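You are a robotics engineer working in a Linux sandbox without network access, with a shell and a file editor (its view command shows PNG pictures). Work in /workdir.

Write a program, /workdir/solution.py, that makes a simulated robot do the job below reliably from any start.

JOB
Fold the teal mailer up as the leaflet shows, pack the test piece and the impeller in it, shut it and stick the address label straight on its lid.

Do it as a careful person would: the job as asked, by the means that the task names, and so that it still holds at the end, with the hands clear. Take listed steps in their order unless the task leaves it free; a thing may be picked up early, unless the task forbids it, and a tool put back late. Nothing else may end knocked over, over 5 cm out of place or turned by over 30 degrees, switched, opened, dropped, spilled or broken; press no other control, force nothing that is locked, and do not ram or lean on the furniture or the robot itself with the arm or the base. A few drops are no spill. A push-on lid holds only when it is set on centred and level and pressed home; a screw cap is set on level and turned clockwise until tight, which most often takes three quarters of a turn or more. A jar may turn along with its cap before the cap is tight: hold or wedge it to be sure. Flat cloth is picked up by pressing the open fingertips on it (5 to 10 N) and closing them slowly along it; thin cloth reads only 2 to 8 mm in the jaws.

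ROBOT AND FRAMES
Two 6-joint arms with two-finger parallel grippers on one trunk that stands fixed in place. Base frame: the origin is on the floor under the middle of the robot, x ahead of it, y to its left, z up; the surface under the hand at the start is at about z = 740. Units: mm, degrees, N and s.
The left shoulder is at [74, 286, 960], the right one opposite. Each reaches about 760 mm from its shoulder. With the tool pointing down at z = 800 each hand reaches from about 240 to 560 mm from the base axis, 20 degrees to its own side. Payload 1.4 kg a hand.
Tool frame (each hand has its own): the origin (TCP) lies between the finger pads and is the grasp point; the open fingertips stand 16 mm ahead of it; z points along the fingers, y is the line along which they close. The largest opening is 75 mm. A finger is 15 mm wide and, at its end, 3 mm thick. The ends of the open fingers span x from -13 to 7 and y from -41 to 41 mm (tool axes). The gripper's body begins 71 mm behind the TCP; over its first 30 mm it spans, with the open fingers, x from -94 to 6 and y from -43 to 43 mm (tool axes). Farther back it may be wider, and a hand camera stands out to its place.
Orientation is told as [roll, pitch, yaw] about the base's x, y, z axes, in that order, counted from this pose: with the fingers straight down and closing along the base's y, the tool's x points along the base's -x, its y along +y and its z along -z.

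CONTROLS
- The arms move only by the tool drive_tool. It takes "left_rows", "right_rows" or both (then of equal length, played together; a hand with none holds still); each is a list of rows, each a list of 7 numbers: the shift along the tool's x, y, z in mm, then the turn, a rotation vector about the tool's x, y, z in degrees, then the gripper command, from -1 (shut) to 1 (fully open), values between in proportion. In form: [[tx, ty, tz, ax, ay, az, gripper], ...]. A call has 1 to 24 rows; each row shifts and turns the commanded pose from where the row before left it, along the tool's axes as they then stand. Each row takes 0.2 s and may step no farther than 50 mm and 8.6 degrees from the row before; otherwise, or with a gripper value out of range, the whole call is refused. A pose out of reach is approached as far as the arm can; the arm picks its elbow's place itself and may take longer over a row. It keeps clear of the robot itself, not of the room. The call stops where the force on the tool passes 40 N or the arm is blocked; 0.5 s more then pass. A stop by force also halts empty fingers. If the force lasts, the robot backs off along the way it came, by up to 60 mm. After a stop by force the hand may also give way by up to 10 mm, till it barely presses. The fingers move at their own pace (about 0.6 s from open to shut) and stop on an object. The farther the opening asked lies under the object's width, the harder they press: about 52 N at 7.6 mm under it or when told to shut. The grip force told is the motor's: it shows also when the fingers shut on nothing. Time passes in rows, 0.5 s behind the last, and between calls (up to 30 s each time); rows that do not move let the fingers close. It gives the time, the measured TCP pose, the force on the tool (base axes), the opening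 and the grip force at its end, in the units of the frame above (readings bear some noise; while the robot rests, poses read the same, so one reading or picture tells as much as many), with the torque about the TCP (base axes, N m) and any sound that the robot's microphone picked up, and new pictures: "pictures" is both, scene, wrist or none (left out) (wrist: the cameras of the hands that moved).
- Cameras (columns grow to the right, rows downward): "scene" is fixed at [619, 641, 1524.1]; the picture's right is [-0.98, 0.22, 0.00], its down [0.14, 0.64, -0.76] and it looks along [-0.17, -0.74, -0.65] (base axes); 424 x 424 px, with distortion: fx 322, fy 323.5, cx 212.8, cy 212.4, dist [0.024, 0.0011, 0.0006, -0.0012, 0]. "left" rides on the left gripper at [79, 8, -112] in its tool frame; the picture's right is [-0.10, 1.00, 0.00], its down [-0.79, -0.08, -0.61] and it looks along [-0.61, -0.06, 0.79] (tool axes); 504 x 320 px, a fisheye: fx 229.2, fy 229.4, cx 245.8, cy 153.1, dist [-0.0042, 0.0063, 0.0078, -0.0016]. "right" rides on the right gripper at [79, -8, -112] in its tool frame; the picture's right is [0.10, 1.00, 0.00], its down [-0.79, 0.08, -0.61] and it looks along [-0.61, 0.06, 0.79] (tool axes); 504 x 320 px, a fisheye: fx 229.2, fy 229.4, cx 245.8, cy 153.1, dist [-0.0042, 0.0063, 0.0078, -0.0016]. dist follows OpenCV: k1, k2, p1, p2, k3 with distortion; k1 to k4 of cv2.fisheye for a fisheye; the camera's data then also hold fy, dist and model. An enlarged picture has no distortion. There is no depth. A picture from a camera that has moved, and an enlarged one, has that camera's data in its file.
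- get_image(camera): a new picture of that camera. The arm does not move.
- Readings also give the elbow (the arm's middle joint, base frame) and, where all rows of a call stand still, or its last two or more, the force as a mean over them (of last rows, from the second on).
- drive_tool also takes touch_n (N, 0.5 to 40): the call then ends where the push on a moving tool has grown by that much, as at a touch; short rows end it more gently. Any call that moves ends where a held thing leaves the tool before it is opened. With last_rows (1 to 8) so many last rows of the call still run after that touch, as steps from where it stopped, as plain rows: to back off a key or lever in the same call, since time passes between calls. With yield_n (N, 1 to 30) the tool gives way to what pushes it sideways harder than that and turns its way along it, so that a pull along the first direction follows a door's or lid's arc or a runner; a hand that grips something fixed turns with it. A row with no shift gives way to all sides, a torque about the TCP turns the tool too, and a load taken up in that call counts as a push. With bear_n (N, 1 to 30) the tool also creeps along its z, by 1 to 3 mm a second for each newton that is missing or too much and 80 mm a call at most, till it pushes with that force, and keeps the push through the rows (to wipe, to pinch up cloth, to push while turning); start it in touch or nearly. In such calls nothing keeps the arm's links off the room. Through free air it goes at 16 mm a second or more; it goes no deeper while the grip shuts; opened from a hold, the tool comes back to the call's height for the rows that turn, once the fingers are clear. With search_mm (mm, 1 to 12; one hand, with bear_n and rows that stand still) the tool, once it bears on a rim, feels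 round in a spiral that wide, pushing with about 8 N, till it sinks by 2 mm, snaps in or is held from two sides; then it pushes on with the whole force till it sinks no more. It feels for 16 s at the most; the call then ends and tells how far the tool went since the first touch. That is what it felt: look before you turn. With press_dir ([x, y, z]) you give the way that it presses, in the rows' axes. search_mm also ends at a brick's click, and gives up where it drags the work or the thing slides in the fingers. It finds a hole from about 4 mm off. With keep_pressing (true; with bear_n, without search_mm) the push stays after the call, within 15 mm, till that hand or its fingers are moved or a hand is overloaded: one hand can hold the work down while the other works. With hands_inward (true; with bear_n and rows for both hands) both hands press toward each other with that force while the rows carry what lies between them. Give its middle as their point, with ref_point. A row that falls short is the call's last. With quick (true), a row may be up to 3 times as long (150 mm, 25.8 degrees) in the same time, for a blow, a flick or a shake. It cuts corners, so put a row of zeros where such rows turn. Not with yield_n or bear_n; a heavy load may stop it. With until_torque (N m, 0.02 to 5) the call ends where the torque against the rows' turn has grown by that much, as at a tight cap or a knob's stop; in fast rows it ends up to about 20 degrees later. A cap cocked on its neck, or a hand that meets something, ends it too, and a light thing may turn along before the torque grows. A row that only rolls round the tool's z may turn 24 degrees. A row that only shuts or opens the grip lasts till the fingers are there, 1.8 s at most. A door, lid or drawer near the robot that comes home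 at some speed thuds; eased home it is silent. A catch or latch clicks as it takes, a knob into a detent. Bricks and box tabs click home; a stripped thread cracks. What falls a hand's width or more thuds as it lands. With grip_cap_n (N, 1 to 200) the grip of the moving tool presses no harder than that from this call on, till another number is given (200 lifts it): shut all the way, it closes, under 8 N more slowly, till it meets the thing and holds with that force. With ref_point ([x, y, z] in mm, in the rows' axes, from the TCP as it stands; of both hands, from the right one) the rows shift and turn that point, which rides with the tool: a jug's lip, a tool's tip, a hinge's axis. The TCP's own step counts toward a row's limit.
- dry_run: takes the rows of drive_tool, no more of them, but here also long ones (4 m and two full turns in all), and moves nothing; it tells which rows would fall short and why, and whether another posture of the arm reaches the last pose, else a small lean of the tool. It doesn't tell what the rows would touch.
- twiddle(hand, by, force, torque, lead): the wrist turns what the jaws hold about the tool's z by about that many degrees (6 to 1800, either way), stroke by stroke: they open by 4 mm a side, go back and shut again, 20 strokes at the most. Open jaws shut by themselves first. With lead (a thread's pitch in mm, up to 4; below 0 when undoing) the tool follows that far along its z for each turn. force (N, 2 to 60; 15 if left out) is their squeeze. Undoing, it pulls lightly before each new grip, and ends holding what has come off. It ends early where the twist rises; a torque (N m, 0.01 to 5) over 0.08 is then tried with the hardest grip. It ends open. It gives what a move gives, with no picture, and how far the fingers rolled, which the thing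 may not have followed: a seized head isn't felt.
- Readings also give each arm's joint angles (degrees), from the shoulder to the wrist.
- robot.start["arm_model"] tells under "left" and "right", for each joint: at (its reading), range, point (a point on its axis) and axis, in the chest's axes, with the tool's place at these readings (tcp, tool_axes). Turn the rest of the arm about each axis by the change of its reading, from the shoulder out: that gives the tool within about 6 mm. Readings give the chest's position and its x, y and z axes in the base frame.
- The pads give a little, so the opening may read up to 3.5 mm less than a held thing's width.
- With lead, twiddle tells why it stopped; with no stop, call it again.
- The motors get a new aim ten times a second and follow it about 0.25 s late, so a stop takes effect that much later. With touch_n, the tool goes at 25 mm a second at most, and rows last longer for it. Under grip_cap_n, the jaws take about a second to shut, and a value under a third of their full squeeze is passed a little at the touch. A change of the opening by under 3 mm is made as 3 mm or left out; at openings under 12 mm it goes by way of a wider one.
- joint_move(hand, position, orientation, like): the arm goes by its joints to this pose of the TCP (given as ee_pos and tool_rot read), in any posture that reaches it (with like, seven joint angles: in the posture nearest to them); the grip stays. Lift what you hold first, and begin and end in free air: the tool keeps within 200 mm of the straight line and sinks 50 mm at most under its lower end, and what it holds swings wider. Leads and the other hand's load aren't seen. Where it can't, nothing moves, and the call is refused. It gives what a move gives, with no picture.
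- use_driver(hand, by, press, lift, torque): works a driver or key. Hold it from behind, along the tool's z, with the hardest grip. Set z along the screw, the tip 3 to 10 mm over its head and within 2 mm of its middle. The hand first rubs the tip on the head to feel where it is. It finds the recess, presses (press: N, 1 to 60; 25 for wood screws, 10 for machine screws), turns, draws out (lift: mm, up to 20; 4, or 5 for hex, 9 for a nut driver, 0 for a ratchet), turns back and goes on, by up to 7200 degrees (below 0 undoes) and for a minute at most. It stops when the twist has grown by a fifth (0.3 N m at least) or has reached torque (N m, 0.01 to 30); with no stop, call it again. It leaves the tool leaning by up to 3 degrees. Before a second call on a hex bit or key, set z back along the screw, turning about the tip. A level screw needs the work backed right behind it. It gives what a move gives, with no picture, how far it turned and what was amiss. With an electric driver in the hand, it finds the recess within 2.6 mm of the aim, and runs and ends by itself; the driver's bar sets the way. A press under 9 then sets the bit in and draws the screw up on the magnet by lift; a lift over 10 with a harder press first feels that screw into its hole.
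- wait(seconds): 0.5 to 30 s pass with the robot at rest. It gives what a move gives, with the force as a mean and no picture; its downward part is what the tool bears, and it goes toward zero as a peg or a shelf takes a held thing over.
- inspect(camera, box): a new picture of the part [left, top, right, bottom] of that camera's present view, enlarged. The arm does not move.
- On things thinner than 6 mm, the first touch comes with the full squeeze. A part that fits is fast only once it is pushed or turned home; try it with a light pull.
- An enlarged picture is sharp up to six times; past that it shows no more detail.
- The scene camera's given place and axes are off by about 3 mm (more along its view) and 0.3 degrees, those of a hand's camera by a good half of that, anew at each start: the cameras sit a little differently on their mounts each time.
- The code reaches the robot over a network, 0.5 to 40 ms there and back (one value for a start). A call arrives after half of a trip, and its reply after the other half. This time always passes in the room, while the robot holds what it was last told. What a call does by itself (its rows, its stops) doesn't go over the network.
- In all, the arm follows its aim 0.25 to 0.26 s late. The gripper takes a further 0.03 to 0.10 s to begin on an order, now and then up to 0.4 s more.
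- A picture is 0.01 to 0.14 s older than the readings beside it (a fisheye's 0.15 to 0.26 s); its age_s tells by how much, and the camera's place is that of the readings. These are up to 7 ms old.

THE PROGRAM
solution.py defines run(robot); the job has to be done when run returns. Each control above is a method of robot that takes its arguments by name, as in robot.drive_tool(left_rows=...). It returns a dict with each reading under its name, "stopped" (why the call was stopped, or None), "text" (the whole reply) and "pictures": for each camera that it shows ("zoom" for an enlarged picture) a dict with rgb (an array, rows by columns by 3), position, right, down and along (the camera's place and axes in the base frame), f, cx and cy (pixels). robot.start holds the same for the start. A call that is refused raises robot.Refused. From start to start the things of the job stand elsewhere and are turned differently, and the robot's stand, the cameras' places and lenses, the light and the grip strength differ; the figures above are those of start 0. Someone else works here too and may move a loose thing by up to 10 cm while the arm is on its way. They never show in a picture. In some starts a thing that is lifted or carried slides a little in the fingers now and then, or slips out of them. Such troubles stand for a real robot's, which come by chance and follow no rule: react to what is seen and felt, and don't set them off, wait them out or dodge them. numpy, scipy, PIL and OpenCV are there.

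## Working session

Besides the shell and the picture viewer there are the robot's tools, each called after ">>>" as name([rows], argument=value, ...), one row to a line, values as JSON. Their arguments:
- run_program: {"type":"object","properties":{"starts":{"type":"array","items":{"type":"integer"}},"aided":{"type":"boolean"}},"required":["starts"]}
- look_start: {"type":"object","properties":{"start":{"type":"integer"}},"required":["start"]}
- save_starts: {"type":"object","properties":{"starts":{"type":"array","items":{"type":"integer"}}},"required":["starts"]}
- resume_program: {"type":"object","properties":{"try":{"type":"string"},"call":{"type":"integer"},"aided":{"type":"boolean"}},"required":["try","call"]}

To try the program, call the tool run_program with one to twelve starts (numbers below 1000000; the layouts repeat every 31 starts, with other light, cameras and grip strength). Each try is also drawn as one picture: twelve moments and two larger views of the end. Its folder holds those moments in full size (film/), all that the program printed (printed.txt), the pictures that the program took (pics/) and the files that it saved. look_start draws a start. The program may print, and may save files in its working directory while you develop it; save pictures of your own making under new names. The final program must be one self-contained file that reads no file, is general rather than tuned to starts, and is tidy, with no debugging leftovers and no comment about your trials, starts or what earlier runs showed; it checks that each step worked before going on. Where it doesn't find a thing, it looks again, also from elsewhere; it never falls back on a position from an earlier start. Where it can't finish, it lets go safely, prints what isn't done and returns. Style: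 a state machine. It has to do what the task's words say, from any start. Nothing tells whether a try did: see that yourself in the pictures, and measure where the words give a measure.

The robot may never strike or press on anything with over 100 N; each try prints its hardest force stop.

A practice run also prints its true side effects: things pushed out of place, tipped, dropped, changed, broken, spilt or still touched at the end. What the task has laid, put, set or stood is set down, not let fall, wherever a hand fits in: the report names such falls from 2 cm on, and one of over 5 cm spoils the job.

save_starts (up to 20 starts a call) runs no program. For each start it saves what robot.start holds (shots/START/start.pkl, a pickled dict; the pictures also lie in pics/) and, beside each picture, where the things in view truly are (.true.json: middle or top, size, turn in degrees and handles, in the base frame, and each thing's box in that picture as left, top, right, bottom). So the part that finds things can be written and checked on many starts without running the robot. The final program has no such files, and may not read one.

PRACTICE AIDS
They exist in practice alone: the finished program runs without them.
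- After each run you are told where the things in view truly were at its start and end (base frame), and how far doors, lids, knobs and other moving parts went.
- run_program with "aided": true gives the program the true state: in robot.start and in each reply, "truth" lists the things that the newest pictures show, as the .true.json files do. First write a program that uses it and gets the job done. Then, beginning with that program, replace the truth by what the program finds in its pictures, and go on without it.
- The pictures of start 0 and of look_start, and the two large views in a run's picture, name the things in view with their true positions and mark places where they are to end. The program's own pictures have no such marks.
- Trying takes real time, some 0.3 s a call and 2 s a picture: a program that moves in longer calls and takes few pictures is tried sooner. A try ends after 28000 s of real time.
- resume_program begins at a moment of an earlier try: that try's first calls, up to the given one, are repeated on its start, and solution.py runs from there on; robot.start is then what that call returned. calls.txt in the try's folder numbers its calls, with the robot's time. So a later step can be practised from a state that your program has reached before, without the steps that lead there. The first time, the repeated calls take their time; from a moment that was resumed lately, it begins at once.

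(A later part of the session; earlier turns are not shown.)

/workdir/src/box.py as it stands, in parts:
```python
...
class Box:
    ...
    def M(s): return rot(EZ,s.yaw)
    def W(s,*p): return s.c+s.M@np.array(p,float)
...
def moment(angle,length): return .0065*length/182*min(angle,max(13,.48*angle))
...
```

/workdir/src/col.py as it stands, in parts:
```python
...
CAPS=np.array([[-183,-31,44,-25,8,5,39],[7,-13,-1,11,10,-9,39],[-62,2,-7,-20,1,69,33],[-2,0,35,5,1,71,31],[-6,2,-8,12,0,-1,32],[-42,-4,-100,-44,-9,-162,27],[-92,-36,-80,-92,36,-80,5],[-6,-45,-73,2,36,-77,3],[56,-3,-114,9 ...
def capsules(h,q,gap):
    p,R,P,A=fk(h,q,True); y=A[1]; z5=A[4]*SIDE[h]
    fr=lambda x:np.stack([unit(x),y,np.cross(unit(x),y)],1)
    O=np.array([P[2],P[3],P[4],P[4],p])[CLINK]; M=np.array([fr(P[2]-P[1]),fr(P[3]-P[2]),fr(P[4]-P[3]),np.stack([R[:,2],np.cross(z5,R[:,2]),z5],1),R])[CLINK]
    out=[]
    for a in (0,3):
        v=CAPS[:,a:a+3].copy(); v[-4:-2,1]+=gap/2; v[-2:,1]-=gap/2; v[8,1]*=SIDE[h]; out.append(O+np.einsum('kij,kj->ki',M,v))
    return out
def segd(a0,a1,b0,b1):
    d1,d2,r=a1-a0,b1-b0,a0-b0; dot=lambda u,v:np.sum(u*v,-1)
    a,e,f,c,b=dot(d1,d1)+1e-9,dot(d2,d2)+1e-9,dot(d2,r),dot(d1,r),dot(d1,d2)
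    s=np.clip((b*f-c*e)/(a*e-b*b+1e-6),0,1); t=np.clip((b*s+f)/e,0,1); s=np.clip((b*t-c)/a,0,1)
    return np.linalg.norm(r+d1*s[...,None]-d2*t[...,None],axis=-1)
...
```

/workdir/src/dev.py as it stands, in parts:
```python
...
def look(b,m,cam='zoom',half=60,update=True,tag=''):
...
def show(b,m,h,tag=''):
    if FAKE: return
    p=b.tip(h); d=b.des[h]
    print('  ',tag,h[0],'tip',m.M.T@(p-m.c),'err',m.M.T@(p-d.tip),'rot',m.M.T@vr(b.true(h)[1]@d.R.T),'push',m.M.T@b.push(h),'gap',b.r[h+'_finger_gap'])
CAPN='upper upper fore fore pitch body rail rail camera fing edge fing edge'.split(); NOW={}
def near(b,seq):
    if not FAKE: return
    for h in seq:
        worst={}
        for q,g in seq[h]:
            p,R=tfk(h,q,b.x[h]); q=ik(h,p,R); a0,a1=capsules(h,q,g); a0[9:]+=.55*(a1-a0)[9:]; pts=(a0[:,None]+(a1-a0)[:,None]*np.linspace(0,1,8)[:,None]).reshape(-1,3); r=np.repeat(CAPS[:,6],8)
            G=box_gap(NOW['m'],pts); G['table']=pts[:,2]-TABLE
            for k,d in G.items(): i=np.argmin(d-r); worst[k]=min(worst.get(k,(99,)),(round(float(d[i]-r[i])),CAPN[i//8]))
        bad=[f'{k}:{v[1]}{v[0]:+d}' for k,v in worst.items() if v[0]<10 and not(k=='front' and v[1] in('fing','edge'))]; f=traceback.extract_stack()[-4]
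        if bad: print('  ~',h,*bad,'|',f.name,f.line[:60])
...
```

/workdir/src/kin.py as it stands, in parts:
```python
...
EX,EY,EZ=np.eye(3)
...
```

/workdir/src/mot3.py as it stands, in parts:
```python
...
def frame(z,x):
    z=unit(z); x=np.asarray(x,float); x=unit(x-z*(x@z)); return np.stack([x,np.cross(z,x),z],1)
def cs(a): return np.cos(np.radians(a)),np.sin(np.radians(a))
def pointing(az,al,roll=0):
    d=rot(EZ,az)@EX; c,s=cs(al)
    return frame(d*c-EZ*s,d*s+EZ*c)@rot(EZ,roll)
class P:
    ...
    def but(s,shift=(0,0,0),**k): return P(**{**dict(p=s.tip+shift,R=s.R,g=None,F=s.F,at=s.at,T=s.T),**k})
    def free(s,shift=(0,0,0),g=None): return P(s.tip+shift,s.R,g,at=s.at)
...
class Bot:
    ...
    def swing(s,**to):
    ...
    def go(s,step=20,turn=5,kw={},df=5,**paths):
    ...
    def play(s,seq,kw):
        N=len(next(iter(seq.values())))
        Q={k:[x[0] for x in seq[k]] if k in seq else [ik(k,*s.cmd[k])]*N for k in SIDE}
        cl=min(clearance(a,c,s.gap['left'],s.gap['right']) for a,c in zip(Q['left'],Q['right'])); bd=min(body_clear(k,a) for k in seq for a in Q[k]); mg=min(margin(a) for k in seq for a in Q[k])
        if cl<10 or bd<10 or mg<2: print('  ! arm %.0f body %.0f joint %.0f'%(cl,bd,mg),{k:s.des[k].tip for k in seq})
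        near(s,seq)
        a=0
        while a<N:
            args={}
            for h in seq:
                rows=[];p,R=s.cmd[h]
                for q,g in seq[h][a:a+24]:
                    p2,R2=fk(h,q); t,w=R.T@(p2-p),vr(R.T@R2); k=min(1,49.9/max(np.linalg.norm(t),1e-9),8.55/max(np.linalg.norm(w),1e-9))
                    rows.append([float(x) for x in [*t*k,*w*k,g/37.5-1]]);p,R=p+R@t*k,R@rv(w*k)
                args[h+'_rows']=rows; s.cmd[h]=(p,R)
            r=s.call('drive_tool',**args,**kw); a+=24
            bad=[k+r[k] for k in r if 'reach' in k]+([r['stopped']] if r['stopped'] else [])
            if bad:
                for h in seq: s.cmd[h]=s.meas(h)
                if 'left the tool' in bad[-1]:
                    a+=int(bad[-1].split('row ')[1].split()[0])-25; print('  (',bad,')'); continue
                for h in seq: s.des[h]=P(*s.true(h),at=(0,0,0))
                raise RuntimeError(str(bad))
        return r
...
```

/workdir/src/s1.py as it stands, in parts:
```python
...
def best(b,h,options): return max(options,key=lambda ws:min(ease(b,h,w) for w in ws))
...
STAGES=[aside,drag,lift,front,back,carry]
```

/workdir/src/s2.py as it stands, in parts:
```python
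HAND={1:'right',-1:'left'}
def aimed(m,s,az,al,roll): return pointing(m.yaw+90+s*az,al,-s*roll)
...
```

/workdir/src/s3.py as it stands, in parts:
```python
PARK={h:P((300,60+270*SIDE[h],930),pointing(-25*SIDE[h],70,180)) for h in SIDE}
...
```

```bash
cd /workdir && cat src/s2.py src/s3.py && cat dv dv.py plan.py
```

```text
HAND={1:'right',-1:'left'}
def aimed(m,s,az,al,roll): return pointing(m.yaw+90+s*az,al,-s*roll)
def hold(m,s,a,r=25,g=None,dn=0,T=0,lean=32,tilt=0,F=(0,0,0),up=0):
    """The holder's grip on the front wall while side s is worked on; tilt lifts that side."""
    co,si=cs(a); cl,sl=cs(lean); u=np.array([0,-co,si]); x=np.array([s,0,0.])
    R=frame(x*sl-u*cl,-x*cl-u*sl); p=np.array([-38*s,-56.5,1.5])+r*u
    Q=rot(-s*EY,tilt); e=np.array([-93.3*s,0,0]); p=e+Q@(p-e)+up*EZ
    return P(m.W(*p),m.M@Q@R,g,m.M@F-dn*EZ,T=-T*m.M@Q[:,0])
def worker(m,s,al,lean):
    """Tool pointing inward at al below level, the jaws closing across the side crease, leaning toward the lid."""
    co,si=cs(al); cl,sl=cs(lean); d=np.array([-s*co,0,-si]); return m.M@frame(d*cl+EY*sl,d*sl-EY*cl)
def take(b,m,s):
    h=HAND[-s]; a=m.a['front']; w=hold(m,s,a,28); out=-w.R[:,2]
    b.swing(**{h:w.free(out*85,36)}); b.go(**{h:[w.free(out*40),w,w.but(g=0),w,w]}); show(b,m,h)
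    b.go(**{h:[hold(m,s,x,28,dn=12,T=.0065*(x-a)) for x in np.linspace(a,84,5)[1:]]}); m.a['front']=84; look(b,m,h,update=False)
    to=Box((420,60),-90); b.go(**{h:[hold(to,s,84,28,dn=3,T=.2),hold(to,s,84,28,dn=12,T=.2)]}); m.c[:]=to.c; m.yaw=to.yaw; show(b,m,h); look(b,m,h)
def ears(b,m,s):
    h=HAND[s]; W=m.W
    for name,e,end,turns in (('fear',-1,153,((70,45,110),(58,36,110),(82,36,148),(92,36,165))),('bear',1,166,[(70,45,230)]*3+[(62,45,236)])):
        name+=SIGN[s]
        def at(a,r=43,off=5,load=1):
            R,t=m.frame(name,**{name:a}); n=moment(max(a,0),58)/r*850*load
            return P(R@[s*(90+r),e*(56.5+20),1.5-off]+t,aimed(m,s,*[np.interp(a,(0,95,140,165),x) for x in zip(*turns)]),F=n*R[:,2])
        w=at(min(m.a[name],0)-(30 if e>0 else 15),52); out=-w.R[:,2]
        b.swing(**{h:w.free(out*60,0)})
        b.go(**{h:[w]+[at(a) for a in np.linspace(0,end,9)]},step=14,turn=7); show(b,m,h); b.call('wait',seconds=2); look(b,m,HAND[-s],update=False)
        w=at(108,load=0); m.a[name]=92; b.go(**{h:[at(135,load=.5),w,w.free(-w.R[:,2]*70)]})
    look(b,m,HAND[-s])
def clasping(m,s,turn=0,tilt=0,up=0,g=None,F=(0,0,0),z=14,y=-3,lean=25):
    """The grip on the ear tips or the finished wall of side s; turn moves it with the back ear, tilt lifts the other side."""
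    v=np.array([0,-45,42.]); p=np.array([s*90,y,z])+rot(EX,turn)@v-v
    e=np.array([s*93.3,0,0]); T=rot(s*EY,tilt); p=e+T@(p-e)+up*EZ
    return P(m.W(*p),m.M@T@m.M.T@worker(m,s,90,lean),g,m.M@F)
def upright(b,m,s):
    h=HAND[s]; o=HAND[-s]; H=lambda f=0:hold(m,s,90,28,dn=10,T=.23,F=(0,f,0))
    def at(a,f=0):
        Q=rot(EX,a-90); c=np.array([0,56.5,1.5]); u=Q@(np.array([s*89,18,36])-c)
        return P(m.W(*c+u),m.M@Q@m.M.T@worker(m,s,90,41),F=f*m.M@unit(np.cross(EX,u)))
    a=m.a['back']; w=at(a); out=-w.R[:,2]
    b.swing(**{h:w.free(out*65,34)}); b.go(**{h:[w.free(out*20),w,w.but(g=0),w,w],o:[H()]}); show(b,m,h)
    b.go(**{h:[at(x,3) for x in np.linspace(a,93,5)[1:]]+[at(93,5)]},step=7); show(b,m,h); look(b,m,o,update=False)
    w=at(90); b.go(**{h:[w,w.but(g=26),w,w.free(-w.R[:,2]*12)]}); look(b,m,o)
def clasp(b,m,s):
    h=HAND[s]; o=HAND[-s]
    a=m.a['back']-91; w=clasping(m,s,a,y=-3,z=14)
    b.go(**{h:[w.free((0,0,20)),w]}); show(b,m,h)
    b.go(**{h:[w.but(g=0),w,w,w,w,w]},kw=dict(grip_cap_n=7)); show(b,m,h); look(b,m,h,update=False)
    for f in (3,6):
        b.go(**{h:[clasping(m,s,1,y=-3,z=14,F=(0,-.3*f,-.95*f))]},step=4); show(b,m,h,f); look(b,m,o,update=False)
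    w=b.des[h]; b.go(**{h:[w.but(g=0),w,w]},kw=dict(grip_cap_n=200)); b.go(**{h:[w.but(F=-5*EZ)]}); show(b,m,h)
    v=hold(m,s,90,28); b.go(**{o:[v,v.but(g=30),v,v.free(-v.R[:,2]*70)]}); look(b,m,h)
def raise_side(b,m,s):
    h=HAND[s]; o=HAND[-s]; W,M=m.W,m.M; H=lambda tilt,dn=0,f=0,up=0:clasping(m,-s,0,tilt,up,F=(s*f,0,-dn))
    def at(a,r,al,load=1):
        co,si=cs(a); n=moment(a,117)/r*1000*load
        return P(W(s*(93.3+r*co+3*si),0,1.5+r*si-3*co),worker(m,s,al,30),F=M@[-s*n*si,0,n*co])
    R=worker(m,s,45,30)
    b.swing(**{h:P(W(s*255,-20,90),R)}); b.go(**{o:[H(0,2),H(0,up=4),H(12,up=4)]}); look(b,m,h,update=False)
    b.go(**{h:[P(W(s*240,-15,45),R),P(W(s*200,0,30),R)]},step=25)
    b.go(**{h:[at(30,100,42),at(45,90,34),at(58,85,26),at(70,84,22),at(88,88,22)],o:[H(6,up=3),H(0,4),H(0,8),H(0,8,1),H(0,8,2)]},step=12); show(b,m,h); show(b,m,o); look(b,m,o)
def roll(b,m,s):
    h=HAND[s]; o=HAND[-s]; W,M=m.W,m.M; H=lambda dn,f=0:clasping(m,-s,F=(s*f,0,-dn))
    up=np.sign(worker(m,s,22,30)[2,1])
    def at(al,gap,z,f=4.5,dn=0,x=96,tip=-1,y=0,lean=30): return P(W(s*x,y,z),worker(m,s,al,lean),gap,M@[-s*f,0,-dn],at=(1,tip*up*gap/2,16))
    b.go(**{h:[at(22,g,90,2,x=97,tip=1) for g in (12,24,36,48,48)]},df=50)
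    b.go(**{h:[at(22,48,47,4),at(35,48,46,4.5,1),at(60,48,44,4,2),at(90,48,40,2,3)],o:[H(8,4),H(8,4),H(8,4),H(8,2)]},turn=7); show(b,m,h); look(b,m,o,update=False)
    b.go(**{h:[at(90,42,38,1,3),at(90,36,35,0,3),at(90,26,33,0,3,y=-10,lean=26),at(90,18,31,0,2,y=-20,lean=22),at(90,11,31,0,1,y=-20,lean=22),at(90,11,31,0,1,y=-20,lean=22)],o:[H(8)]}); show(b,m,h); look(b,m,o,update=False)
    R=worker(m,s,90,22); Q=lambda d,f=0,g=None:P(W(s*90,-20,31)+d*R[:,2],R,g,f*R[:,2])
    b.go(**{h:[Q(0,2,0)]+[Q(0,2)]*4},kw=dict(grip_cap_n=12)); show(b,m,h); look(b,m,o,update=False)
    for d,f in ((2,10),(5,16),(9,21),(13,25)):
        b.go(**{h:[Q(d,f)]},step=4); show(b,m,h,f); look(b,m,o,update=False)
    d=(b.tip(h)-Q(0).tip)@R[:,2]; b.go(**{h:[Q(d,3),Q(d,0,30),Q(d),Q(d)]},kw=dict(grip_cap_n=200)); look(b,m,o,update=False)
def swap(b,m,s):
    h=HAND[s]; o=HAND[-s]; w=clasping(m,s); v=b.des[o].free()
    b.go(**{h:[b.des[h].but(g=30),b.des[h].but()]}); look(b,m,o)
    w=clasping(m,s); b.go(**{h:[w,w.but(g=0),w,w.but(F=-6*EZ)]})
    b.go(**{o:[v,v.but(g=30),v,v.free(-v.R[:,2]*80)]}); b.go(**{o:[b.des[o].but(g=0)]}); look(b,m,h)
def swap1(b,m): swap(b,m,1)
def raise2(b,m): raise_side(b,m,-1)
def roll2(b,m): roll(b,m,-1)
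def take1(b,m): take(b,m,-1)
def ears1(b,m): ears(b,m,-1)
def upright1(b,m): upright(b,m,-1)
def clasp1(b,m): clasp(b,m,-1)
def ears2(b,m): ears(b,m,1)
def raise1(b,m): raise_side(b,m,1)
def roll1(b,m): roll(b,m,1)
STAGES+=[take1,ears1,upright1,clasp1,ears2,raise1,roll1,swap1,raise2,roll2]
PARK={h:P((300,60+270*SIDE[h],930),pointing(-25*SIDE[h],70,180)) for h in SIDE}
def release(b,m):
    b.go(**{h:[b.des[h].free(g=30),b.des[h].free(),b.des[h].free(-b.des[h].R[:,2]*85)] for h in SIDE}); look(b,m,'left'); look(b,m,'right')
def seat(b,m,s):
    h=HAND[s]; o=HAND[-s]; R=aimed(m,s,20,75,270); Q=lambda z,f=0,g=None:P(m.W(s*90,0,z),R,g,f*unit(R[:,2]-.5*EZ))
    b.swing(**{h:Q(105,g=0),o:P(m.W(-s*110,-30,120),aimed(m,-s,70,40,180))}); b.go(**{h:[Q(70),Q(67,3)]})
    for f in (8,14,20,26):
        b.go(**{h:[Q(66,f)]}); show(b,m,h,f); look(b,m,o,update=False)
    b.go(**{h:[Q(66),Q(110)]}); look(b,m,o)
def seat1(b,m): seat(b,m,-1)
def seat2(b,m): seat(b,m,1)
STAGES+=[release,seat1,seat2]
#!/bin/bash
python3 dv.py "$@" 2>&1 | cut -c1-170 | tail -${T:-30}
"""dv.py FILES [RUN:MARK] : builds solution.py for development and checks it on a fake robot"""
import sys,pickle,base64,glob,json
files=sys.argv[1].split(','); res=None
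if len(sys.argv)>2:
    run,name=sys.argv[2].split(':'); d=sorted(glob.glob(f'runs/{run}*'))[0]; blob=pickle.load(open(d+'/marks.pkl','rb'))[name]
    res=(name,base64.b64encode(blob).decode()); print('resume',d,'call',pickle.loads(blob)[0]['calls'])
src=''.join(open(f'src/{f}.py').read() for f in ['kin','col','mot3','box','cache','dev']+files)+f'RESUME={res!r}\n'
open('solution.py','w').write(src); g={}; exec(compile(src,'solution.py','exec'),g); globals().update(g); g['FAKE']=True
class Fake:
    Refused=RuntimeError
    def __init__(s,n):
        s.start=pickle.load(open(f'shots/{n}/start.pkl','rb')); s.start['truth']=sum([json.load(open(f))['things'] for f in glob.glob(f'shots/{n}/pics/*.true.json')],[])
        s.r={k:v for k,v in s.start.items() if k not in('truth',)}; s.r['stopped']=None; s.t=0
        if res:
            for h,(p,R) in pickle.loads(blob)[0]['cmd'].items(): s.r[h+'_ee_pos'],s.r[h+'_tool_rot']=p,torpy(R)
    def drive_tool(s,**k):
        s.r=dict(s.r); s.t+=.5+.2*len(k.get('left_rows') or k['right_rows'])
        for h in SIDE:
            p,R=np.array(s.r[h+'_ee_pos']),rpy(s.r[h+'_tool_rot'])
            for w in k.get(h+'_rows',[]): p,R=p+R@w[:3],R@rv(w[3:6])
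            s.r[h+'_ee_pos'],s.r[h+'_tool_rot']=p,torpy(R)
        return s.r
    def get_image(s,**k): return s.r
    wait=inspect=get_image
g['Bot'].true=(lambda f:lambda s,h:(s.des[h].p,s.des[h].R) if hasattr(s,'des') else f(s,h))(g['Bot'].true)
F=Fake(22); g['run'](F); print('robot time',round(F.t))
"""offline search of tool orientations along a path of fingertip places"""
import numpy as np,itertools,sys
g={}; exec(''.join(open(f'src/{f}.py').read() for f in ['kin','col','mot3','box','cache','dev','s1','s2']),g); globals().update(g)
def panels(m):
    out={}
    for k,(_,_,_,poly) in PANELS.items():
        R,t=m.frame(k); A=cv2.convexHull(np.array(poly,'f4'))[:,0]; E=np.roll(A,-1,0)-A; N=np.stack([E[:,1],-E[:,0]],1); N/=np.linalg.norm(N,axis=1)[:,None]
        out[k]=(R,t,N,np.sum(A*N,1))
    return out
F8=np.linspace(0,1,10)[:,None]
def score(h,w,pan,other=None,gap=0,touch=(),why=False,skip=()):
    q=ik(h,w.p,w.R); mg=margin(q)
    if mg<3: return (-50,'joint') if why else -50
    a0,a1=capsules(h,q,gap); a0[9:]+=.3*(a1-a0)[9:]
    pts=(a0[:,None]+(a1-a0)[:,None]*F8).reshape(-1,3); r=np.repeat(CAPS[:,6],10)
    slack=np.ones(len(r)); fin=np.linalg.norm(pts-w.tip,axis=1); slack=np.clip(75/np.maximum(fin,1),1,3)
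    res={'joint':mg*2,'body':body_clear(h,q,gap)}
    for k,(R,t,N,c) in list(pan.items())+[('table',(None,)*4)]:
        if k in skip: continue
        if R is None: d=pts[:,2]-TABLE-r
        else:
            p=(pts-t)@R; d=np.hypot(np.maximum((p[:,:2]@N.T-c).max(1),0),p[:,2]-1.5)-1.5-r
        d=d*slack*(2 if k in touch else 1); i=np.argmin(d); res[k+':'+CAPN[i//10]]=d[i]
    if other is not None:
        qo,go=other; res['arm']=clearance(*((q,qo,gap,go) if h=='left' else (qo,q,go,gap)))
    return sorted((round(float(v)),k) for k,v in res.items())[:3] if why else min(res.values())
def search(h,way,azs,als,rolls,top=4,cap=40):
    """way: list of (label, make(R)->P, box, other, gap, touch)"""
    G=list(itertools.product(azs,als,rolls)); Rs=[pointing(*x) for x in G]; S=[]
    for lab,mk,m,other,gap,touch in way:
        pan=panels(m); s=np.array([score(h,mk(R),pan,other,gap,touch) for R in Rs]); S.append(s)
        print(lab,' | '.join(f'{G[i]} {s[i]:.0f}' for i in np.argsort(-s)[:top]))
    S=np.array(S); c=S.min(0)
    for i in np.argsort(-c)[:top]: print('const',G[i],S[:,i].round())
    return G,S
def copybox(m,**a):
    x=Box(m.c,m.yaw); x.a=dict(m.a); x.a.update(a); return x
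```

```bash
cd /workdir && cat src/kin.py src/col.py src/vis0.py mont.py | cut -c1-260
```

```text
import cv2
import numpy as np
from scipy.spatial.transform import Rotation as Rot
DOWN=np.diag([-1.,1,-1])
EX,EY,EZ=np.eye(3)
def rv(v): return Rot.from_rotvec(np.radians(v)).as_matrix()
def vr(R): return np.degrees(Rot.from_matrix(R).as_rotvec())
def rpy(a): return Rot.from_euler('xyz',a,degrees=True).as_matrix()@DOWN
def torpy(R): return Rot.from_matrix(R@DOWN).as_euler('xyz',degrees=True)
def unit(v): v=np.asarray(v,float); return v/np.linalg.norm(v)
SIDE={'left':1,'right':-1}
LO=np.array([-148,-88,2,-88,2,-118.]); HI=np.array([173,118,175,88,178,118.])
Q0=np.array([0,0,90,0,90,0.])
def chain(h):
    s=SIDE[h]
    P=np.array([[60,300*s,919.1],[80,300*s,960],[80,300*s,1224],[325,300*s,1284],[399,300*s,1284],[434.3,300*s,1284]],float)
    A=np.array([[0,0,-s],[0,1,0],[0,1,0],[0,1,0],[0,0,s],[-s,0,0]],float)
    return P,A,np.array([565.3,300*s,1240]),np.array([[0,0,1],[0,1,0],[-1,0,0.]])
def rot(a,deg):
    t=np.radians(deg); K=np.array([[0,-a[2],a[1]],[a[2],0,-a[0]],[-a[1],a[0],0]])
    return np.eye(3)+np.sin(t)*K+(1-np.cos(t))*K@K
def fk(h,q,full=False):
    P,A,p,R=chain(h)
    for i in range(6):
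        Ri=rot(A[i],q[i]-Q0[i])
        P[i+1:]=(P[i+1:]-P[i])@Ri.T+P[i];A[i+1:]=A[i+1:]@Ri.T;p=Ri@(p-P[i])+P[i];R=Ri@R
    return (p,R,P,A) if full else (p,R)
def jac(h,q):
    p,R,P,A=fk(h,q,True)
    return np.vstack([np.cross(A,p-P).T,A.T])   # mm/rad, rad/rad
def ik(h,p,R):
    s=SIDE[h]
    W=p-44*R[:,0]*1-166.3*R[:,2]
    d=W[:2]-[60,300*s]; az=np.arctan2(d[1],d[0]); r=np.hypot(*d)-20; z=W[2]-960
    Rl=rot(EZ,-np.degrees(az))@R
    t=Rl[:,2]
    yaw=np.degrees(np.arcsin(np.clip(t[1],-1,1))); pitch=np.degrees(np.arctan2(-t[2],t[0]))
    if pitch<-90: pitch+=360
    R5=rot(EY,pitch)@rot(EZ,yaw)
    x=R5.T@Rl[:,0]
    roll=np.degrees(np.arctan2(x[1],-x[2]))
    r-=74*np.cos(np.radians(pitch)); z+=74*np.sin(np.radians(pitch))
    L1,L2=264,np.hypot(245,60); D=np.hypot(r,z)
    c=(D*D-L1*L1-L2*L2)/(2*L1*L2)
    if abs(c)>1: return None
    e=np.arccos(c)
    q2=np.degrees(np.arctan2(r,z)-np.arctan2(L2*np.sin(e),L1+L2*np.cos(e)))
    q3=np.degrees(e+np.arctan2(60,245))
    return np.array([-s*np.degrees(az),q2,q3,pitch-q2-(q3-90),90+s*yaw,-s*roll])
def margin(q): return -99 if q is None else float(np.min(np.minimum(q-LO,HI-q)))
CLINK=[1,1,2,2,3,4,4,4,4,4,4,4,4]
CAPS=np.array([[-183,-31,44,-25,8,5,39],[7,-13,-1,11,10,-9,39],[-62,2,-7,-20,1,69,33],[-2,0,35,5,1,71,31],[-6,2,-8,12,0,-1,32],[-42,-4,-100,-44,-9,-162,27],[-92,-36,-80,-92,36,-80,5],[-6,-45,-73,2,36,-77,3],[56,-3,-114,97,8,-120,9],[5,3,18,3,14,-55,3],[0,3,16,
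def capsules(h,q,gap):
    p,R,P,A=fk(h,q,True); y=A[1]; z5=A[4]*SIDE[h]
    fr=lambda x:np.stack([unit(x),y,np.cross(unit(x),y)],1)
    O=np.array([P[2],P[3],P[4],P[4],p])[CLINK]; M=np.array([fr(P[2]-P[1]),fr(P[3]-P[2]),fr(P[4]-P[3]),np.stack([R[:,2],np.cross(z5,R[:,2]),z5],1),R])[CLINK]
    out=[]
    for a in (0,3):
        v=CAPS[:,a:a+3].copy(); v[-4:-2,1]+=gap/2; v[-2:,1]-=gap/2; v[8,1]*=SIDE[h]; out.append(O+np.einsum('kij,kj->ki',M,v))
    return out
def segd(a0,a1,b0,b1):
    d1,d2,r=a1-a0,b1-b0,a0-b0; dot=lambda u,v:np.sum(u*v,-1)
    a,e,f,c,b=dot(d1,d1)+1e-9,dot(d2,d2)+1e-9,dot(d2,r),dot(d1,r),dot(d1,d2)
    s=np.clip((b*f-c*e)/(a*e-b*b+1e-6),0,1); t=np.clip((b*s+f)/e,0,1); s=np.clip((b*t-c)/a,0,1)
    return np.linalg.norm(r+d1*s[...,None]-d2*t[...,None],axis=-1)
def clearance(ql,qr,gl=0,gr=0):
    (a0,a1),(b0,b1)=capsules('left',ql,gl),capsules('right',qr,gr); r=CAPS[:,6]
    return float((segd(a0[:,None],a1[:,None],b0[None],b1[None])-r[:,None]-r[None]).min())
def body_clear(h,q,gap=0):
    a0,a1=capsules(h,q,gap); p=a0[:,None]+(a1-a0)[:,None]*np.linspace(0,1,6)[:,None]
    e=np.maximum([-100,-440,770]-p,p-[162,440,880]); return float(((np.linalg.norm(np.maximum(e,0),axis=-1)+np.minimum(e.max(-1),0)).min(1)-CAPS[:,6]).min())
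import cv2
from scipy.ndimage import map_coordinates
def project(cam,X,pose=None):
    c,A=pose if pose is not None else campose(cam)
    d=(np.asarray(X,float)-c)@A; x,y,z=d[...,0],d[...,1],d[...,2]; k=cam.get('dist')
    if cam.get('model')=='fisheye':
        r=np.hypot(x,y)+1e-9; t=np.arctan2(r,z); t2=t*t
        s=t*(1+t2*(k[0]+t2*(k[1]+t2*(k[2]+t2*k[3]))))/r; u,v=x*s,y*s
    else:
        z=np.maximum(z,1e-3); u,v=x/z,y/z
        if k is not None:
            r2=u*u+v*v; s=1+r2*(k[0]+r2*(k[1]+r2*k[4]))
            u,v=u*s+2*k[2]*u*v+k[3]*(r2+2*u*u),v*s+k[2]*(r2+2*v*v)+2*k[3]*u*v
    return np.stack([cam['f']*u+cam['cx'],cam.get('fy',cam['f'])*v+cam['cy']],-1)
def campose(cam):
    A=np.stack([cam['right'],cam['down'],cam['along']],1); U,_,V=np.linalg.svd(A)
    return np.array(cam['position'],float),U@V
HALF=[(0,-109.5),(5.5,-111),(9.5,-115),(11,-120.5),(91,-120.5),(91,-118.3),(119,-116.2),(143.3,-102),(143.3,-64),(139.5,-60),None,(144,-58.4),(157.8,-58.4),(157.8,-54.3),(225.5,-51),(225.5,-42),None,(225.5,-17),(225.5,17),None,(225.5,42),(225.5,51),(157.8,54.3
def outline(step=4):
    P=[];N=[]
    for a,b in zip(HALF,HALF[1:]):
        if a is None or b is None: continue
        a,b=np.array(a,float),np.array(b,float); L=np.linalg.norm(b-a); n=max(1,int(L/step)); t=(b-a)/L
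        for k in range(n):
            p=a+(b-a)*(k+.5)/n
            for s in (1,-1): P.append([s*p[0],p[1],3]); N.append([s*t[1],-t[0],0])
    return np.array(P),np.array(N)
def tealness(rgb):
    a=cv2.GaussianBlur(rgb.astype('f4'),(0,0),.7)
    d=(a[...,1]+a[...,2])/2-a[...,0]
    return d,d/((a[...,1]+a[...,2])/2+a[...,0]+20)
def gripper_mask(cam,p,R,gap):
    m=np.zeros(cam['rgb'].shape[:2],'u1'); g=gap/2
    parts=[[(x,s*y,z) for x,y,z in ((7,g,16),(7,g+3,16),(-5,g,16),(-5,g+3,16),(7,g+24,-50),(7,g+24,-70),(7,g,-70),(-94,g,-60),(-94,g+24,-60),(-50,g,-28))] for s in (1,-1)]
    parts.append([(x,y,z) for x in (-94,7) for y in (-g-24,g+24,-43,43,0) for z in (-63,-75,-90,-130)])
    for pts in parts:
        uv=project(cam,np.array(pts)@R.T+p); cv2.fillConvexPoly(m,cv2.convexHull(uv.astype('i4')),1)
    return cv2.dilate(m,np.ones((9,9),'u1'))>0
def find_edges(maps,mask,uv,n,reach):
    d,c=maps; s=np.arange(-reach-3,reach+3.01,.5)
    Q=uv[:,None]+n[:,None]*s[None,:,None]; ij=[Q[...,1],Q[...,0]]
    D=map_coordinates(d,ij,order=1); C=map_coordinates(c,ij,order=1); B=map_coordinates(mask.astype('f4'),ij,order=1,cval=1)>0
    k=5; ins,out=C[:,:-2*k],C[:,2*k:]; sm=s[k:-k]
    g=(D[:,k-1:-k-1]-D[:,k+1:-k+1])
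    ok=(ins>.13)&(out<.5*ins)&~B[:,:-2*k]&~B[:,2*k:]
    ok[:,1:-1]&=(g[:,1:-1]>=g[:,2:])&(g[:,1:-1]>=g[:,:-2])&(g[:,1:-1]>.12*(D[:,1:-2*k-1]-D[:,2*k+1:-1])); ok[:,0]=ok[:,-1]=False
    i=np.argmin(np.where(ok,abs(sm),1e9),1); r=np.arange(len(uv)); good=ok[r,i]; i=np.clip(i,1,len(sm)-2)
    a,b,e=g[r,i-1],g[r,i],g[r,i+1]; den=a-2*b+e
    return sm[i]+np.clip(.25*(a-e)/np.where(abs(den)<1e-6,-1,den),-.5,.5),good
def fit_cam(cam,X,N,mask,sched=(30,30,20,14,8,5,3,3),prior=(8,3)):
    maps=tealness(cam['rgb']); c0,A0=campose(cam); x=np.zeros(6); piv=c0+A0[:,2]*150
    mask=mask|(cam['rgb'].max(2)<12)
    def pose(x): Rx=rv(x[3:]); return piv+x[:3]+Rx@(c0-piv),Rx@A0
    Wp=np.diag(1/np.repeat(prior,3)**2)
    for reach in sched:
        uv=project(cam,X,pose(x)); T=np.cross(N,EZ); t=project(cam,X+T,pose(x))-uv; n=np.stack([t[:,1],-t[:,0]],1); n/=np.linalg.norm(n,axis=1)[:,None]+1e-9
        n*=np.sign(np.sum(n*(project(cam,X+N,pose(x))-uv),1))[:,None]
        s,ok=find_edges(maps,mask,uv,n,reach); tg=(uv+n*s[:,None])[ok]; n=n[ok]
        f=lambda x:np.sum((project(cam,X[ok],pose(x))-tg)*n,1)
        for it in range(3):
            r=f(x); J=np.stack([(f(x+e*.01)-r)/.01 for e in np.eye(6)],1); w=1/(1+(r/(reach/6))**2)/max(1,reach/2)**2
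            H=J.T@(J*w[:,None])+Wp; x=x-np.linalg.solve(H,J.T@(w*r)+Wp@x)
    r=f(x); return pose(x),H,np.sum(abs(r)<1),np.median(abs(r))
import sys,glob,numpy as np
from PIL import Image,ImageDraw
run=sorted(glob.glob('/workdir/runs/%s*'%sys.argv[1]))[-1]
pat=sys.argv[2] if len(sys.argv)>2 else 'zoom'
fs=sorted(glob.glob(run+'/pics/*%s.png'%pat)) if pat!='film' else sorted(glob.glob(run+'/film/*.png'))
if len(sys.argv)>3: fs=eval('fs[%s]'%sys.argv[3]) if ':' in sys.argv[3] else [fs[int(i)] for i in sys.argv[3].split(',')]
nc=int(sys.argv[4]) if len(sys.argv)>4 else 4
sc=float(sys.argv[5]) if len(sys.argv)>5 else 1
ims=[Image.open(f).convert('RGB') for f in fs]; w,h=[int(x*sc) for x in ims[0].size]
M=Image.new('RGB',(w*min(nc,len(ims)),h*((len(ims)+nc-1)//nc)))
for i,(im,f) in enumerate(zip(ims,fs)):
    a=np.array(im.resize((w,h),Image.LANCZOS))/255; a=np.clip(a/np.percentile(a,99),0,1)**0.75
    im=Image.fromarray((a*255).astype('uint8')); ImageDraw.Draw(im).text((3,3),f.split('/')[-1],fill=(255,0,0)); M.paste(im,(w*(i%nc),h*(i//nc)))
M.save('/workdir/pics/m.png'); print(len(fs),M.size)
```

```bash
cd /workdir && ls runs | tail -5 && ls runs/052_start22 runs/052_start22/film && python3 mont.py 052 film -3: 3 1 2>&1 | tail -3
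```

```text
048_start22
049_start22
050_start22
051_start22
052_start22
runs/052_start22:
calls.txt
film
film.png
marks.pkl
pics
printed.txt
shots.pkl
solution.py

runs/052_start22/film:
00_230s.png
01_230s.png
02_243s.png
03_243s.png
04_243s.png
05_243s.png
06_256s.png
07_256s.png
08_256s.png
09_256s.png
10_268s.png
11_268s.png
3 (1920, 400)
```

View /workdir/runs/052_start22/film.png

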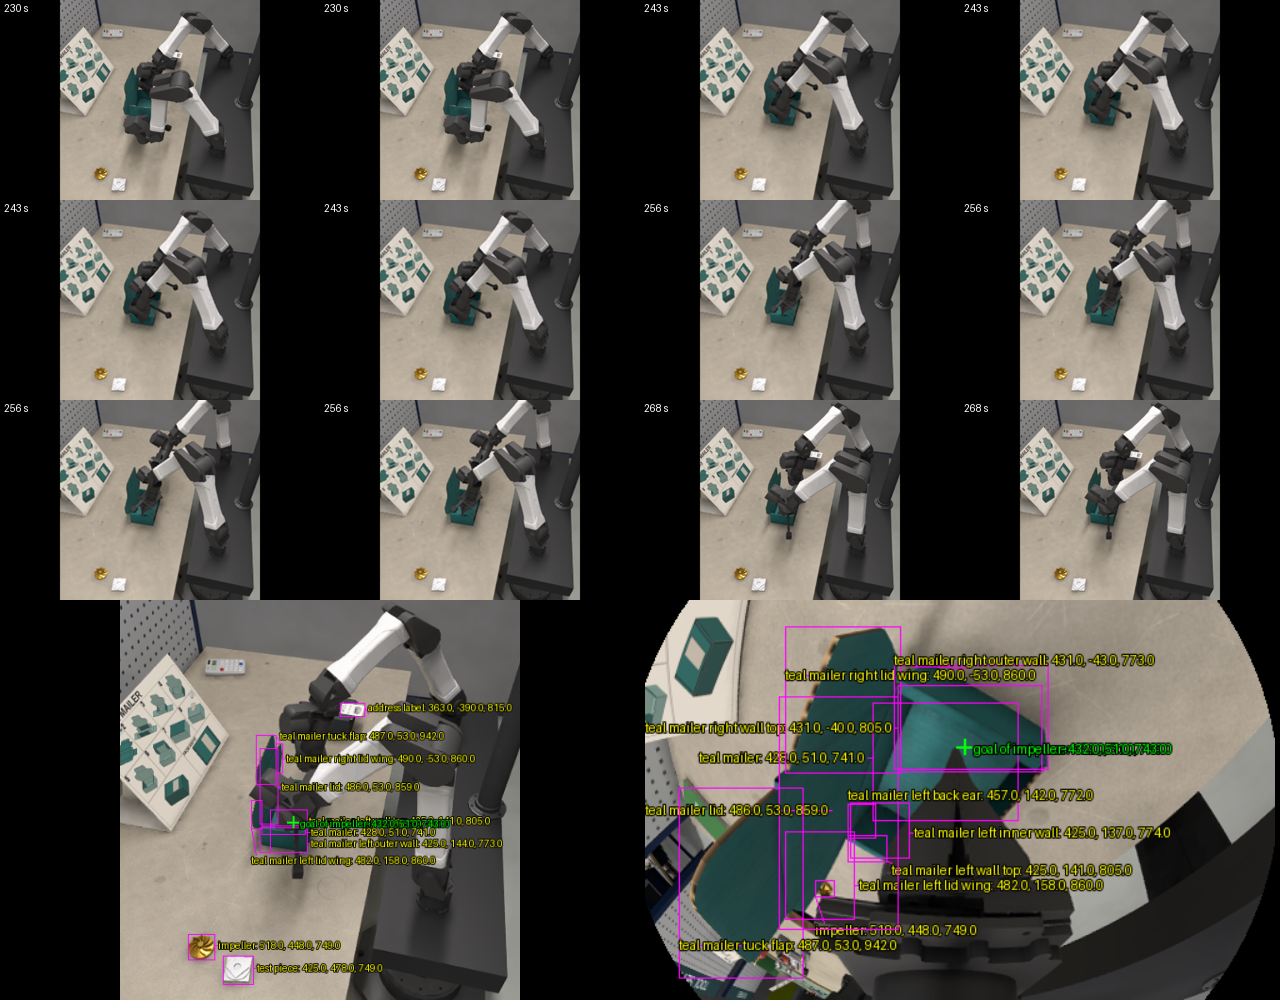

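```bash
cd /workdir && cat >> src/s3.py <<'EOF'
def pack(b,m):
    h='left'; b.swing(right=PARK['right'])
    for name,x in (('test piece',28),('impeller',-33)):
        t=b.truth[name]; p=np.array([*t['centre'][:2],TABLE+5])
        a,=best(b,h,[(P(p,pointing(k,62,180)),) for k in ([t['yaw']+k for k in (0,90,180,270)] if x>0 else [0,15,30])])
        c=P(m.W(x,-6,8),aimed(m,-1,0,62,180)); out=-c.R[:,2]
        b.swing(left=P(m.W(-150,-60,170),c.R,75)); b.swing(left=a.free((0,0,70),75)); b.go(left=[a,a.but(g=40),a,a,a.free((0,0,90))],step=25); show(b,m,h)
        b.swing(left=P(m.W(-150,-50,100),c.R)); b.go(left=[P(m.W(x,-40,100),c.R),P(m.W(x,-12,70),c.R),c.free((0,0,10)),c,c.but(F=-2*EZ)]); show(b,m,h)
        b.go(left=[c.but(g=60),c,c,P(m.W(x,-12,70),c.R),P(m.W(x,-40,100),c.R)]); look(b,m,h); print(b.truth[name])
STAGES+=[pack]
EOF
./dv s1,s2,s3 052:seat2
```

```text
resume runs/052_start22 call 166
  ~ left front:rail+9 | pack b.swing(left=P(m.W(-150,-50,100),c.R)); b.go(left=[P(m.W(x,-
{'name': 'test piece', 'centre': [425.0, 478.0, 749.0], 'size': [52.0, 52.0, 18.0], 'yaw': -169.0, 'tilt': 0, 'foot_top_z': [740.0, 758.0]}
  ~ left top-:edge+6 inner-:edge+6 | pack b.swing(left=P(m.W(-150,-50,100),c.R)); b.go(left=[P(m.W(x,-
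  ~ left fear-:fing+5 bear-:edge+6 outer-:edge+8 top-:edge+1 inner-:edge+1 | pack b.go(left=[c.but(g=60),c,c,P(m.W(x,-12,70),c.R),P(m.W(x,-40,
{'name': 'impeller', 'centre': [518.0, 448.0, 749.0], 'size': [52.0, 52.0, 18.0], 'yaw': 10.0, 'tilt': 0, 'foot_top_z': [740.0, 758.0]}
== mark pack call 179
robot time 33
```

>>> resume_program(try="runs/052_start22", call=166, aided=true)

```text
start 22: the program ran to its end; ended at 304 s after 15 calls; force stops 0; side effects: none; picture: runs/053_start22/film.png
truly, at the start (base frame, mm): teal mailer middle [433.0, -12.0, 741.0], turned -180.0 degrees; test piece middle [264.0, 212.0, 749.0], turned 80.0 degrees; teal mailer inside top [433.0, -16.0, 743.0], turned -180.0 degrees; impeller middle [492.0, 318.0, 749.0], turned -51.0 degrees; address label middle [363.0, -390.0, 815.0], turned -90.0 degrees; teal mailer right lid wing middle [328.0, -187.0, 741.0], turned to 0.0 degrees (shut 90.0, open 0.0); teal mailer lid middle [433.0, -187.0, 741.0], turned to -0.0 degrees (shut 90.0, open 0.0); teal mailer right back ear middle [318.0, -99.0, 741.0], turned to 0.0 degrees (shut 90.0, open 0.0); teal mailer back wall middle [433.0, -100.0, 741.0], turned to -0.0 degrees (shut 90.0, open 0.0); teal mailer tuck flap middle [433.0, -269.0, 741.0], turned to -0.0 degrees (shut 90.0, open 0.0); teal mailer right outer wall middle [308.0, -12.0, 741.0], turned to -0.0 degrees (shut 90.0, open 0.0); teal mailer left lid wing middle [538.0, -187.0, 741.0], turned to 0.0 degrees (shut 90.0, open 0.0); teal mailer right front ear middle [318.0, 74.0, 741.0], turned to -0.0 degrees (shut 90.0, open 0.0); label feeder middle [401.0, -390.0, 777.0], turned -90.0 degrees; teal mailer right wall top middle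 [273.0, -12.0, 741.0], turned to 0.0 degrees (shut 90.0, open 0.0); teal mailer right inner wall middle [239.0, -12.0, 741.0], turned to 0.0 degrees (shut 90.0, open 0.0)
truly, at the end (base frame, mm): teal mailer middle [427.0, 52.0, 741.0], turned -89.0 degrees; test piece middle [424.0, 22.0, 752.0], turned -178.0 degrees; teal mailer inside top [431.0, 52.0, 743.0], turned -89.0 degrees; impeller middle [417.0, 86.0, 752.0], turned 11.0 degrees; address label middle [363.0, -390.0, 815.0], turned -90.0 degrees; teal mailer front wall middle [371.0, 51.0, 773.0], turned to 89.4 degrees (shut 90.0, open 0.0); teal mailer left wall top middle [425.0, 142.0, 805.0], turned to 87.3 degrees (shut 90.0, open 0.0); teal mailer left inner wall middle [425.0, 139.0, 774.0], turned to 92.1 degrees (shut 90.0, open 0.0); teal mailer lid middle [485.0, 53.0, 859.0], turned to -0.3 degrees (shut 90.0, open 0.0); teal mailer left outer wall middle [425.0, 146.0, 773.0], turned to 89.6 degrees (shut 90.0, open 0.0); teal mailer left lid wing middle [483.0, 159.0, 860.0], turned to 0.1 degrees (shut 90.0, open 0.0); teal mailer back wall middle [484.0, 53.0, 773.0], turned to 89.4 degrees (shut 90.0, open 0.0); teal mailer right wall top middle [429.0, -38.0, 805.0], turned to 89.5 degrees (shut 90.0, open 0.0); teal mailer tuck flap middle [487.0, 53.0, 942.0], turned to 0.0 degrees (shut 90.0, open 0.0); teal mailer right inner wall middle [429.0, -34.0, 774.0], turned to 89.9 degrees (shut 90.0, open 0.0); teal mailer right outer wall middle [429.0, -41.0, 773.0], turned to 89.6 degrees (shut 90.0, open 0.0)
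truly, parts that move: teal mailer right lid wing turns from 90 (shut) to 0 (open) degrees: 0 at the start, -1.4 to 0 on the way, -1.3 at the end; teal mailer lid turns from 90 (shut) to 0 (open) degrees: -0 at the start, -0.3 to -0 on the way, -0.3 at the end; teal mailer right back ear turns from 90 (shut) to 0 (open) degrees: 0 at the start, 0 to 89.5 on the way, 89.5 at the end; teal mailer back wall turns from 90 (shut) to 0 (open) degrees: -0 at the start, -0 to 89.4 on the way, 89.4 at the end; teal mailer tuck flap turns from 90 (shut) to 0 (open) degrees: -0 at the start, -0 to -0 on the way, 0 at the end; teal mailer right outer wall turns from 90 (shut) to 0 (open) degrees: -0 at the start, -0 to 89.8 on the way, 89.6 at the end; teal mailer left lid wing turns from 90 (shut) to 0 (open) degrees: 0 at the start, 0 to 0.1 on the way, 0.1 at the end; teal mailer right front ear turns from 90 (shut) to 0 (open) degrees: -0 at the start, -0 to 89.5 on the way, 89.5 at the end
    l tip [-426.3    5.1   90.3] err [ 0.6 -6.8 -4.7] rot [-1.1 -0.4 -0.1] push [ 0.4 -0.1  1.6] gap 51.2
    l tip [ 26.8 -10.3   4.7] err [-1.2 -4.3 -3.3] rot [-0.8  0.2 -0.1] push [-0.2  0.1 -1.1] gap 51.2
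  t=288 box [428.0, 50.0, 741.0] -88.0 tilt 0 front=89 back=89 fear+=90 outer+=90 top+=90 inner+=90 wing+=-1 fear-=90 top-=87 inner-=92
{'name': 'test piece', 'centre': [424.0, 23.0, 752.0], 'size': [52.0, 52.0, 18.0], 'yaw': -178.0, 'tilt': 0, 'foot_top_z': [743.0, 761.0]}
    l tip [-394.7   96.9   84.9] err [ -0.1  -7.  -10.1] rot [-2.  -0.5  0.2] push [0.2 0.1 1.6] gap 50.8
    l tip [-35.4 -11.1   5.6] err [-2.4 -5.1 -2.4] rot [-1.   0.3  0. ] push [-0.1  0.3 -1.3] gap 50.8
  t=304 box [427.0, 52.0, 741.0] -89.0 tilt 0 front=89 back=89 fear+=90 top+=90 inner+=90 fear-=90 bear-=90 outer-=90 top-=87 inner-=92
{'name': 'impeller', 'centre': [417.0, 86.0, 752.0], 'size': [52.0, 52.0, 18.0], 'yaw': 11.0, 'tilt': 0, 'foot_top_z': [743.0, 761.0]}
== mark pack call 181
```

```bash
cd /workdir && cat >> src/s3.py <<'EOF'
PITCH={1:15,-1:30}; DEPTH={1:62,-1:58}
def edge(m,s,x,n=0,g=None,F=(0,0,0),finger=0,lid=None):
    """A hand at the lid's side s, the jaws across the lid; n is the way in from the lid's middle plane."""
    R,t=m.frame('lid',**({} if lid is None else dict(lid=lid))); c,si=cs(PITCH[s]); T=frame([-s*c,-si,0],[s*si,-c,0])
    return P(R@[s*x,119.5+DEPTH[s],1.5+n]+t,R@T,g,R@F,at=(1,np.sign(T[2,1])*finger,16))
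def grab(b,m):
    w=edge(m,1,58); b.swing(right=edge(m,1,165,g=44),left=PARK['left']); b.go(right=[w,w.but(g=0),w,w]); show(b,m,'right')
def wing(b,m,s):
    h=HAND[s]; o=HAND[-s]; H=b.des[o]; r=42
    def at(a,gap=58):
        c,si=cs(a); n=moment(max(a,0),101)/r*850
        return edge(m,s,82.2+r*c+4*si,r*si-4*c,gap,(-s*n*si,0,n*c*(a<90)),gap/2+1.5)
    w=at(-22).free(g=58); v=edge(m,s,165,-20,58,finger=30.5)
    if s<0: b.swing(**{h:v})
    else: b.go(**{h:[b.des[h].but(g=24),b.des[h].but(),edge(m,s,160),edge(m,s,160,-20,finger=13.5),v]})
    path=[w]+[at(a) for a in (0,22,45,68,90,105)]
    b.go(**{h:path,o:[H.but(F=-w.F) for w in path]},step=14); show(b,m,h); show(b,m,o); look(b,m,h,update=False)
    w=edge(m,s,56,1.5)
    b.go(**{h:[at(120,48),at(135,40),edge(m,s,54,10,28),edge(m,s,55,5,16),w.but(g=0),w,w,w],o:[H]},step=14); show(b,m,h); show(b,m,o); look(b,m,h,update=False)
    m.a['wing'+SIGN[s]]=98
def wing1(b,m): wing(b,m,-1)
def wing2(b,m): wing(b,m,1)
def corner(m,lid,a,gap,r=36,x=10,al=None,F=(0,0,0),g=True):
    """The left hand's near finger on the flap's back, r from its crease."""
    R,t=m.frame('flap',lid=lid,flap=a); T=aimed(m,-1,0,124-lid if al is None else al,-90)
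    return P(R@[x,229+r,-2]+t,T,gap,R@F,at=(1,-np.sign(T[:,1]@m.M[:,1])*(gap/2+1.5),16))
def flap(b,m):
    h='left'; L=42
    b.go(left=[b.des[h].but(g=24),b.des[h].but(),edge(m,-1,90,2),edge(m,-1,140,15)]); look(b,m,h)
    b.go(right=[edge(m,1,56,1.5,lid=a) for a in (14,28,L)]); m.a['lid']=L; show(b,m,'right'); look(b,m,h,update=False)
    H=b.des['right']; r=38
    at=lambda a,gap=68:corner(m,L,a,gap,r,F=(0,0,moment(max(a,0),156)/r*850))
    b.swing(left=P(m.W(-120,-60,240),at(0).R,68)); b.go(left=[at(0).free((0,0,40)),at(0).free((0,0,10))])
    path=[at(a) for a in (0,20,40,60,80,95)]
    b.go(left=path,right=[H.but(F=-w.F*[1,1,0]) for w in path],step=12); show(b,m,h); show(b,m,'right'); look(b,m,h,update=False); look(b,m,update=False)
STAGES+=[grab,wing1,wing2,flap]
EOF
./dv s1,s2,s3 053:pack
```

```text
resume runs/053_start22 call 181
  ~ right lid:fing+8 flap:edge+9 wing+:rail+2 | grab w=edge(m,1,58); b.swing(right=edge(m,1,165,g=44),left=PARK['
== mark grab call 183
  ~ right lid:fing+0 flap:edge+4 wing+:rail-3 | wing b.go(**{h:path,o:[H.but(F=-w.F) for w in path]},step=14); sh
  ~ left lid:fing+9 flap:edge+9 wing-:fing+4 | wing b.go(**{h:[at(120,48),at(135,40),edge(m,s,54,10,28),edge(m,s
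  ~ right lid:fing+8 flap:edge+9 wing+:rail+2 | wing b.go(**{h:[at(120,48),at(135,40),edge(m,s,54,10,28),edge(m,s
== mark wing1 call 186
  ~ right wing+:rail+2 | wing else: b.go(**{h:[b.des[h].but(g=24),b.des[h].but(),edge(m,s,
  ~ right wing+:rail+9 | wing b.go(**{h:path,o:[H.but(F=-w.F) for w in path]},step=14); sh
  ~ left lid:fing+1 flap:edge+5 wing-:fing-4 | wing b.go(**{h:path,o:[H.but(F=-w.F) for w in path]},step=14); sh
  ~ right wing+:rail-3 | wing b.go(**{h:[at(120,48),at(135,40),edge(m,s,54,10,28),edge(m,s
  ~ left lid:fing+9 flap:edge+9 wing-:fing+8 | wing b.go(**{h:[at(120,48),at(135,40),edge(m,s,54,10,28),edge(m,s
== mark wing2 call 189
  ~ right lid:fing+4 flap:edge-4 wing+:fing+5 | flap b.go(right=[edge(m,1,56,1.5,lid=a) for a in (14,28,L)]); m.a
  ! arm -6 body 89 joint 17 {'left': array([383.2,  41.2, 861.5]), 'right': array([443. ,  -3.7, 850. ])}
  ~ left lid:fing+9 flap:fing-4 | flap b.go(left=path,right=[H.but(F=-w.F*[1,1,0]) for w in path],s
  ~ right lid:fing+5 flap:edge-3 wing+:fing+2 | flap b.go(left=path,right=[H.but(F=-w.F*[1,1,0]) for w in path],s
== mark flap call 194
robot time 34
```

```bash
cd /workdir && python3 - <<'EOF'
import re
s=open('src/mot3.py').read()
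s=s.replace("""print('  ! arm %.0f body %.0f joint %.0f'%(cl,bd,mg),{k:s.des[k].tip for k in seq})""","""print('  ! arm %.0f body %.0f joint %.0f'%(cl,bd,mg),whoarm(Q,s.gap),{k:s.des[k].tip for k in seq})""")
open('src/mot3.py','w').write(s)
s=open('src/dev.py').read()
s=s.replace("def near(b,seq):","""def whoarm(Q,gap):
    out=[]
    for k,(ql,qr) in enumerate(zip(Q['left'],Q['right'])):
        (a0,a1),(b0,b1)=capsules('left',ql,gap['left']),capsules('right',qr,gap['right']); r=CAPS[:,6]
        D=segd(a0[:,None],a1[:,None],b0[None],b1[None])-r[:,None]-r[None]; i,j=np.unravel_index(D.argmin(),D.shape); out.append((D.min(),f'{CAPN[i]}/{CAPN[j]}@{k}/{len(Q["left"])}'))
    return min(out)[1]
def near(b,seq):""")
open('src/dev.py','w').write(s)
s=open('src/s3.py').read()
s=s.replace("w=edge(m,1,58); b.swing","w=edge(m,1,62); b.swing")
open('src/s3.py','w').write(s)
EOF
./dv s1,s2,s3 053:pack | grep '!'; grep -n "^CAPS" src/col.py
```

```text
  ! arm -6 body 89 joint 17 edge/edge@7/10 {'left': array([383.2,  41.2, 861.5]), 'right': array([443. ,  -3.7, 850. ])}
2:CAPS=np.array([[-183,-31,44,-25,8,5,39],[7,-13,-1,11,10,-9,39],[-62,2,-7,-20,1,69,33],[-2,0,35,5,1,71,31],[-6,2,-8,12,0,-1,32],[-42,-4,-100,-44,-9,-162,27],[-92,-36,-80,-92,36,-80,5],[-6,-45,-73,2,36,-77,3],[56,-3,-114,97,8,-120,9],[5,3,18,3,14,-55,3],[0,3,16,-97,23,-55,3],[5,-3,18,3,-14,-55,3],[0,-3,16,-97,-23,-55,3]],float)
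```

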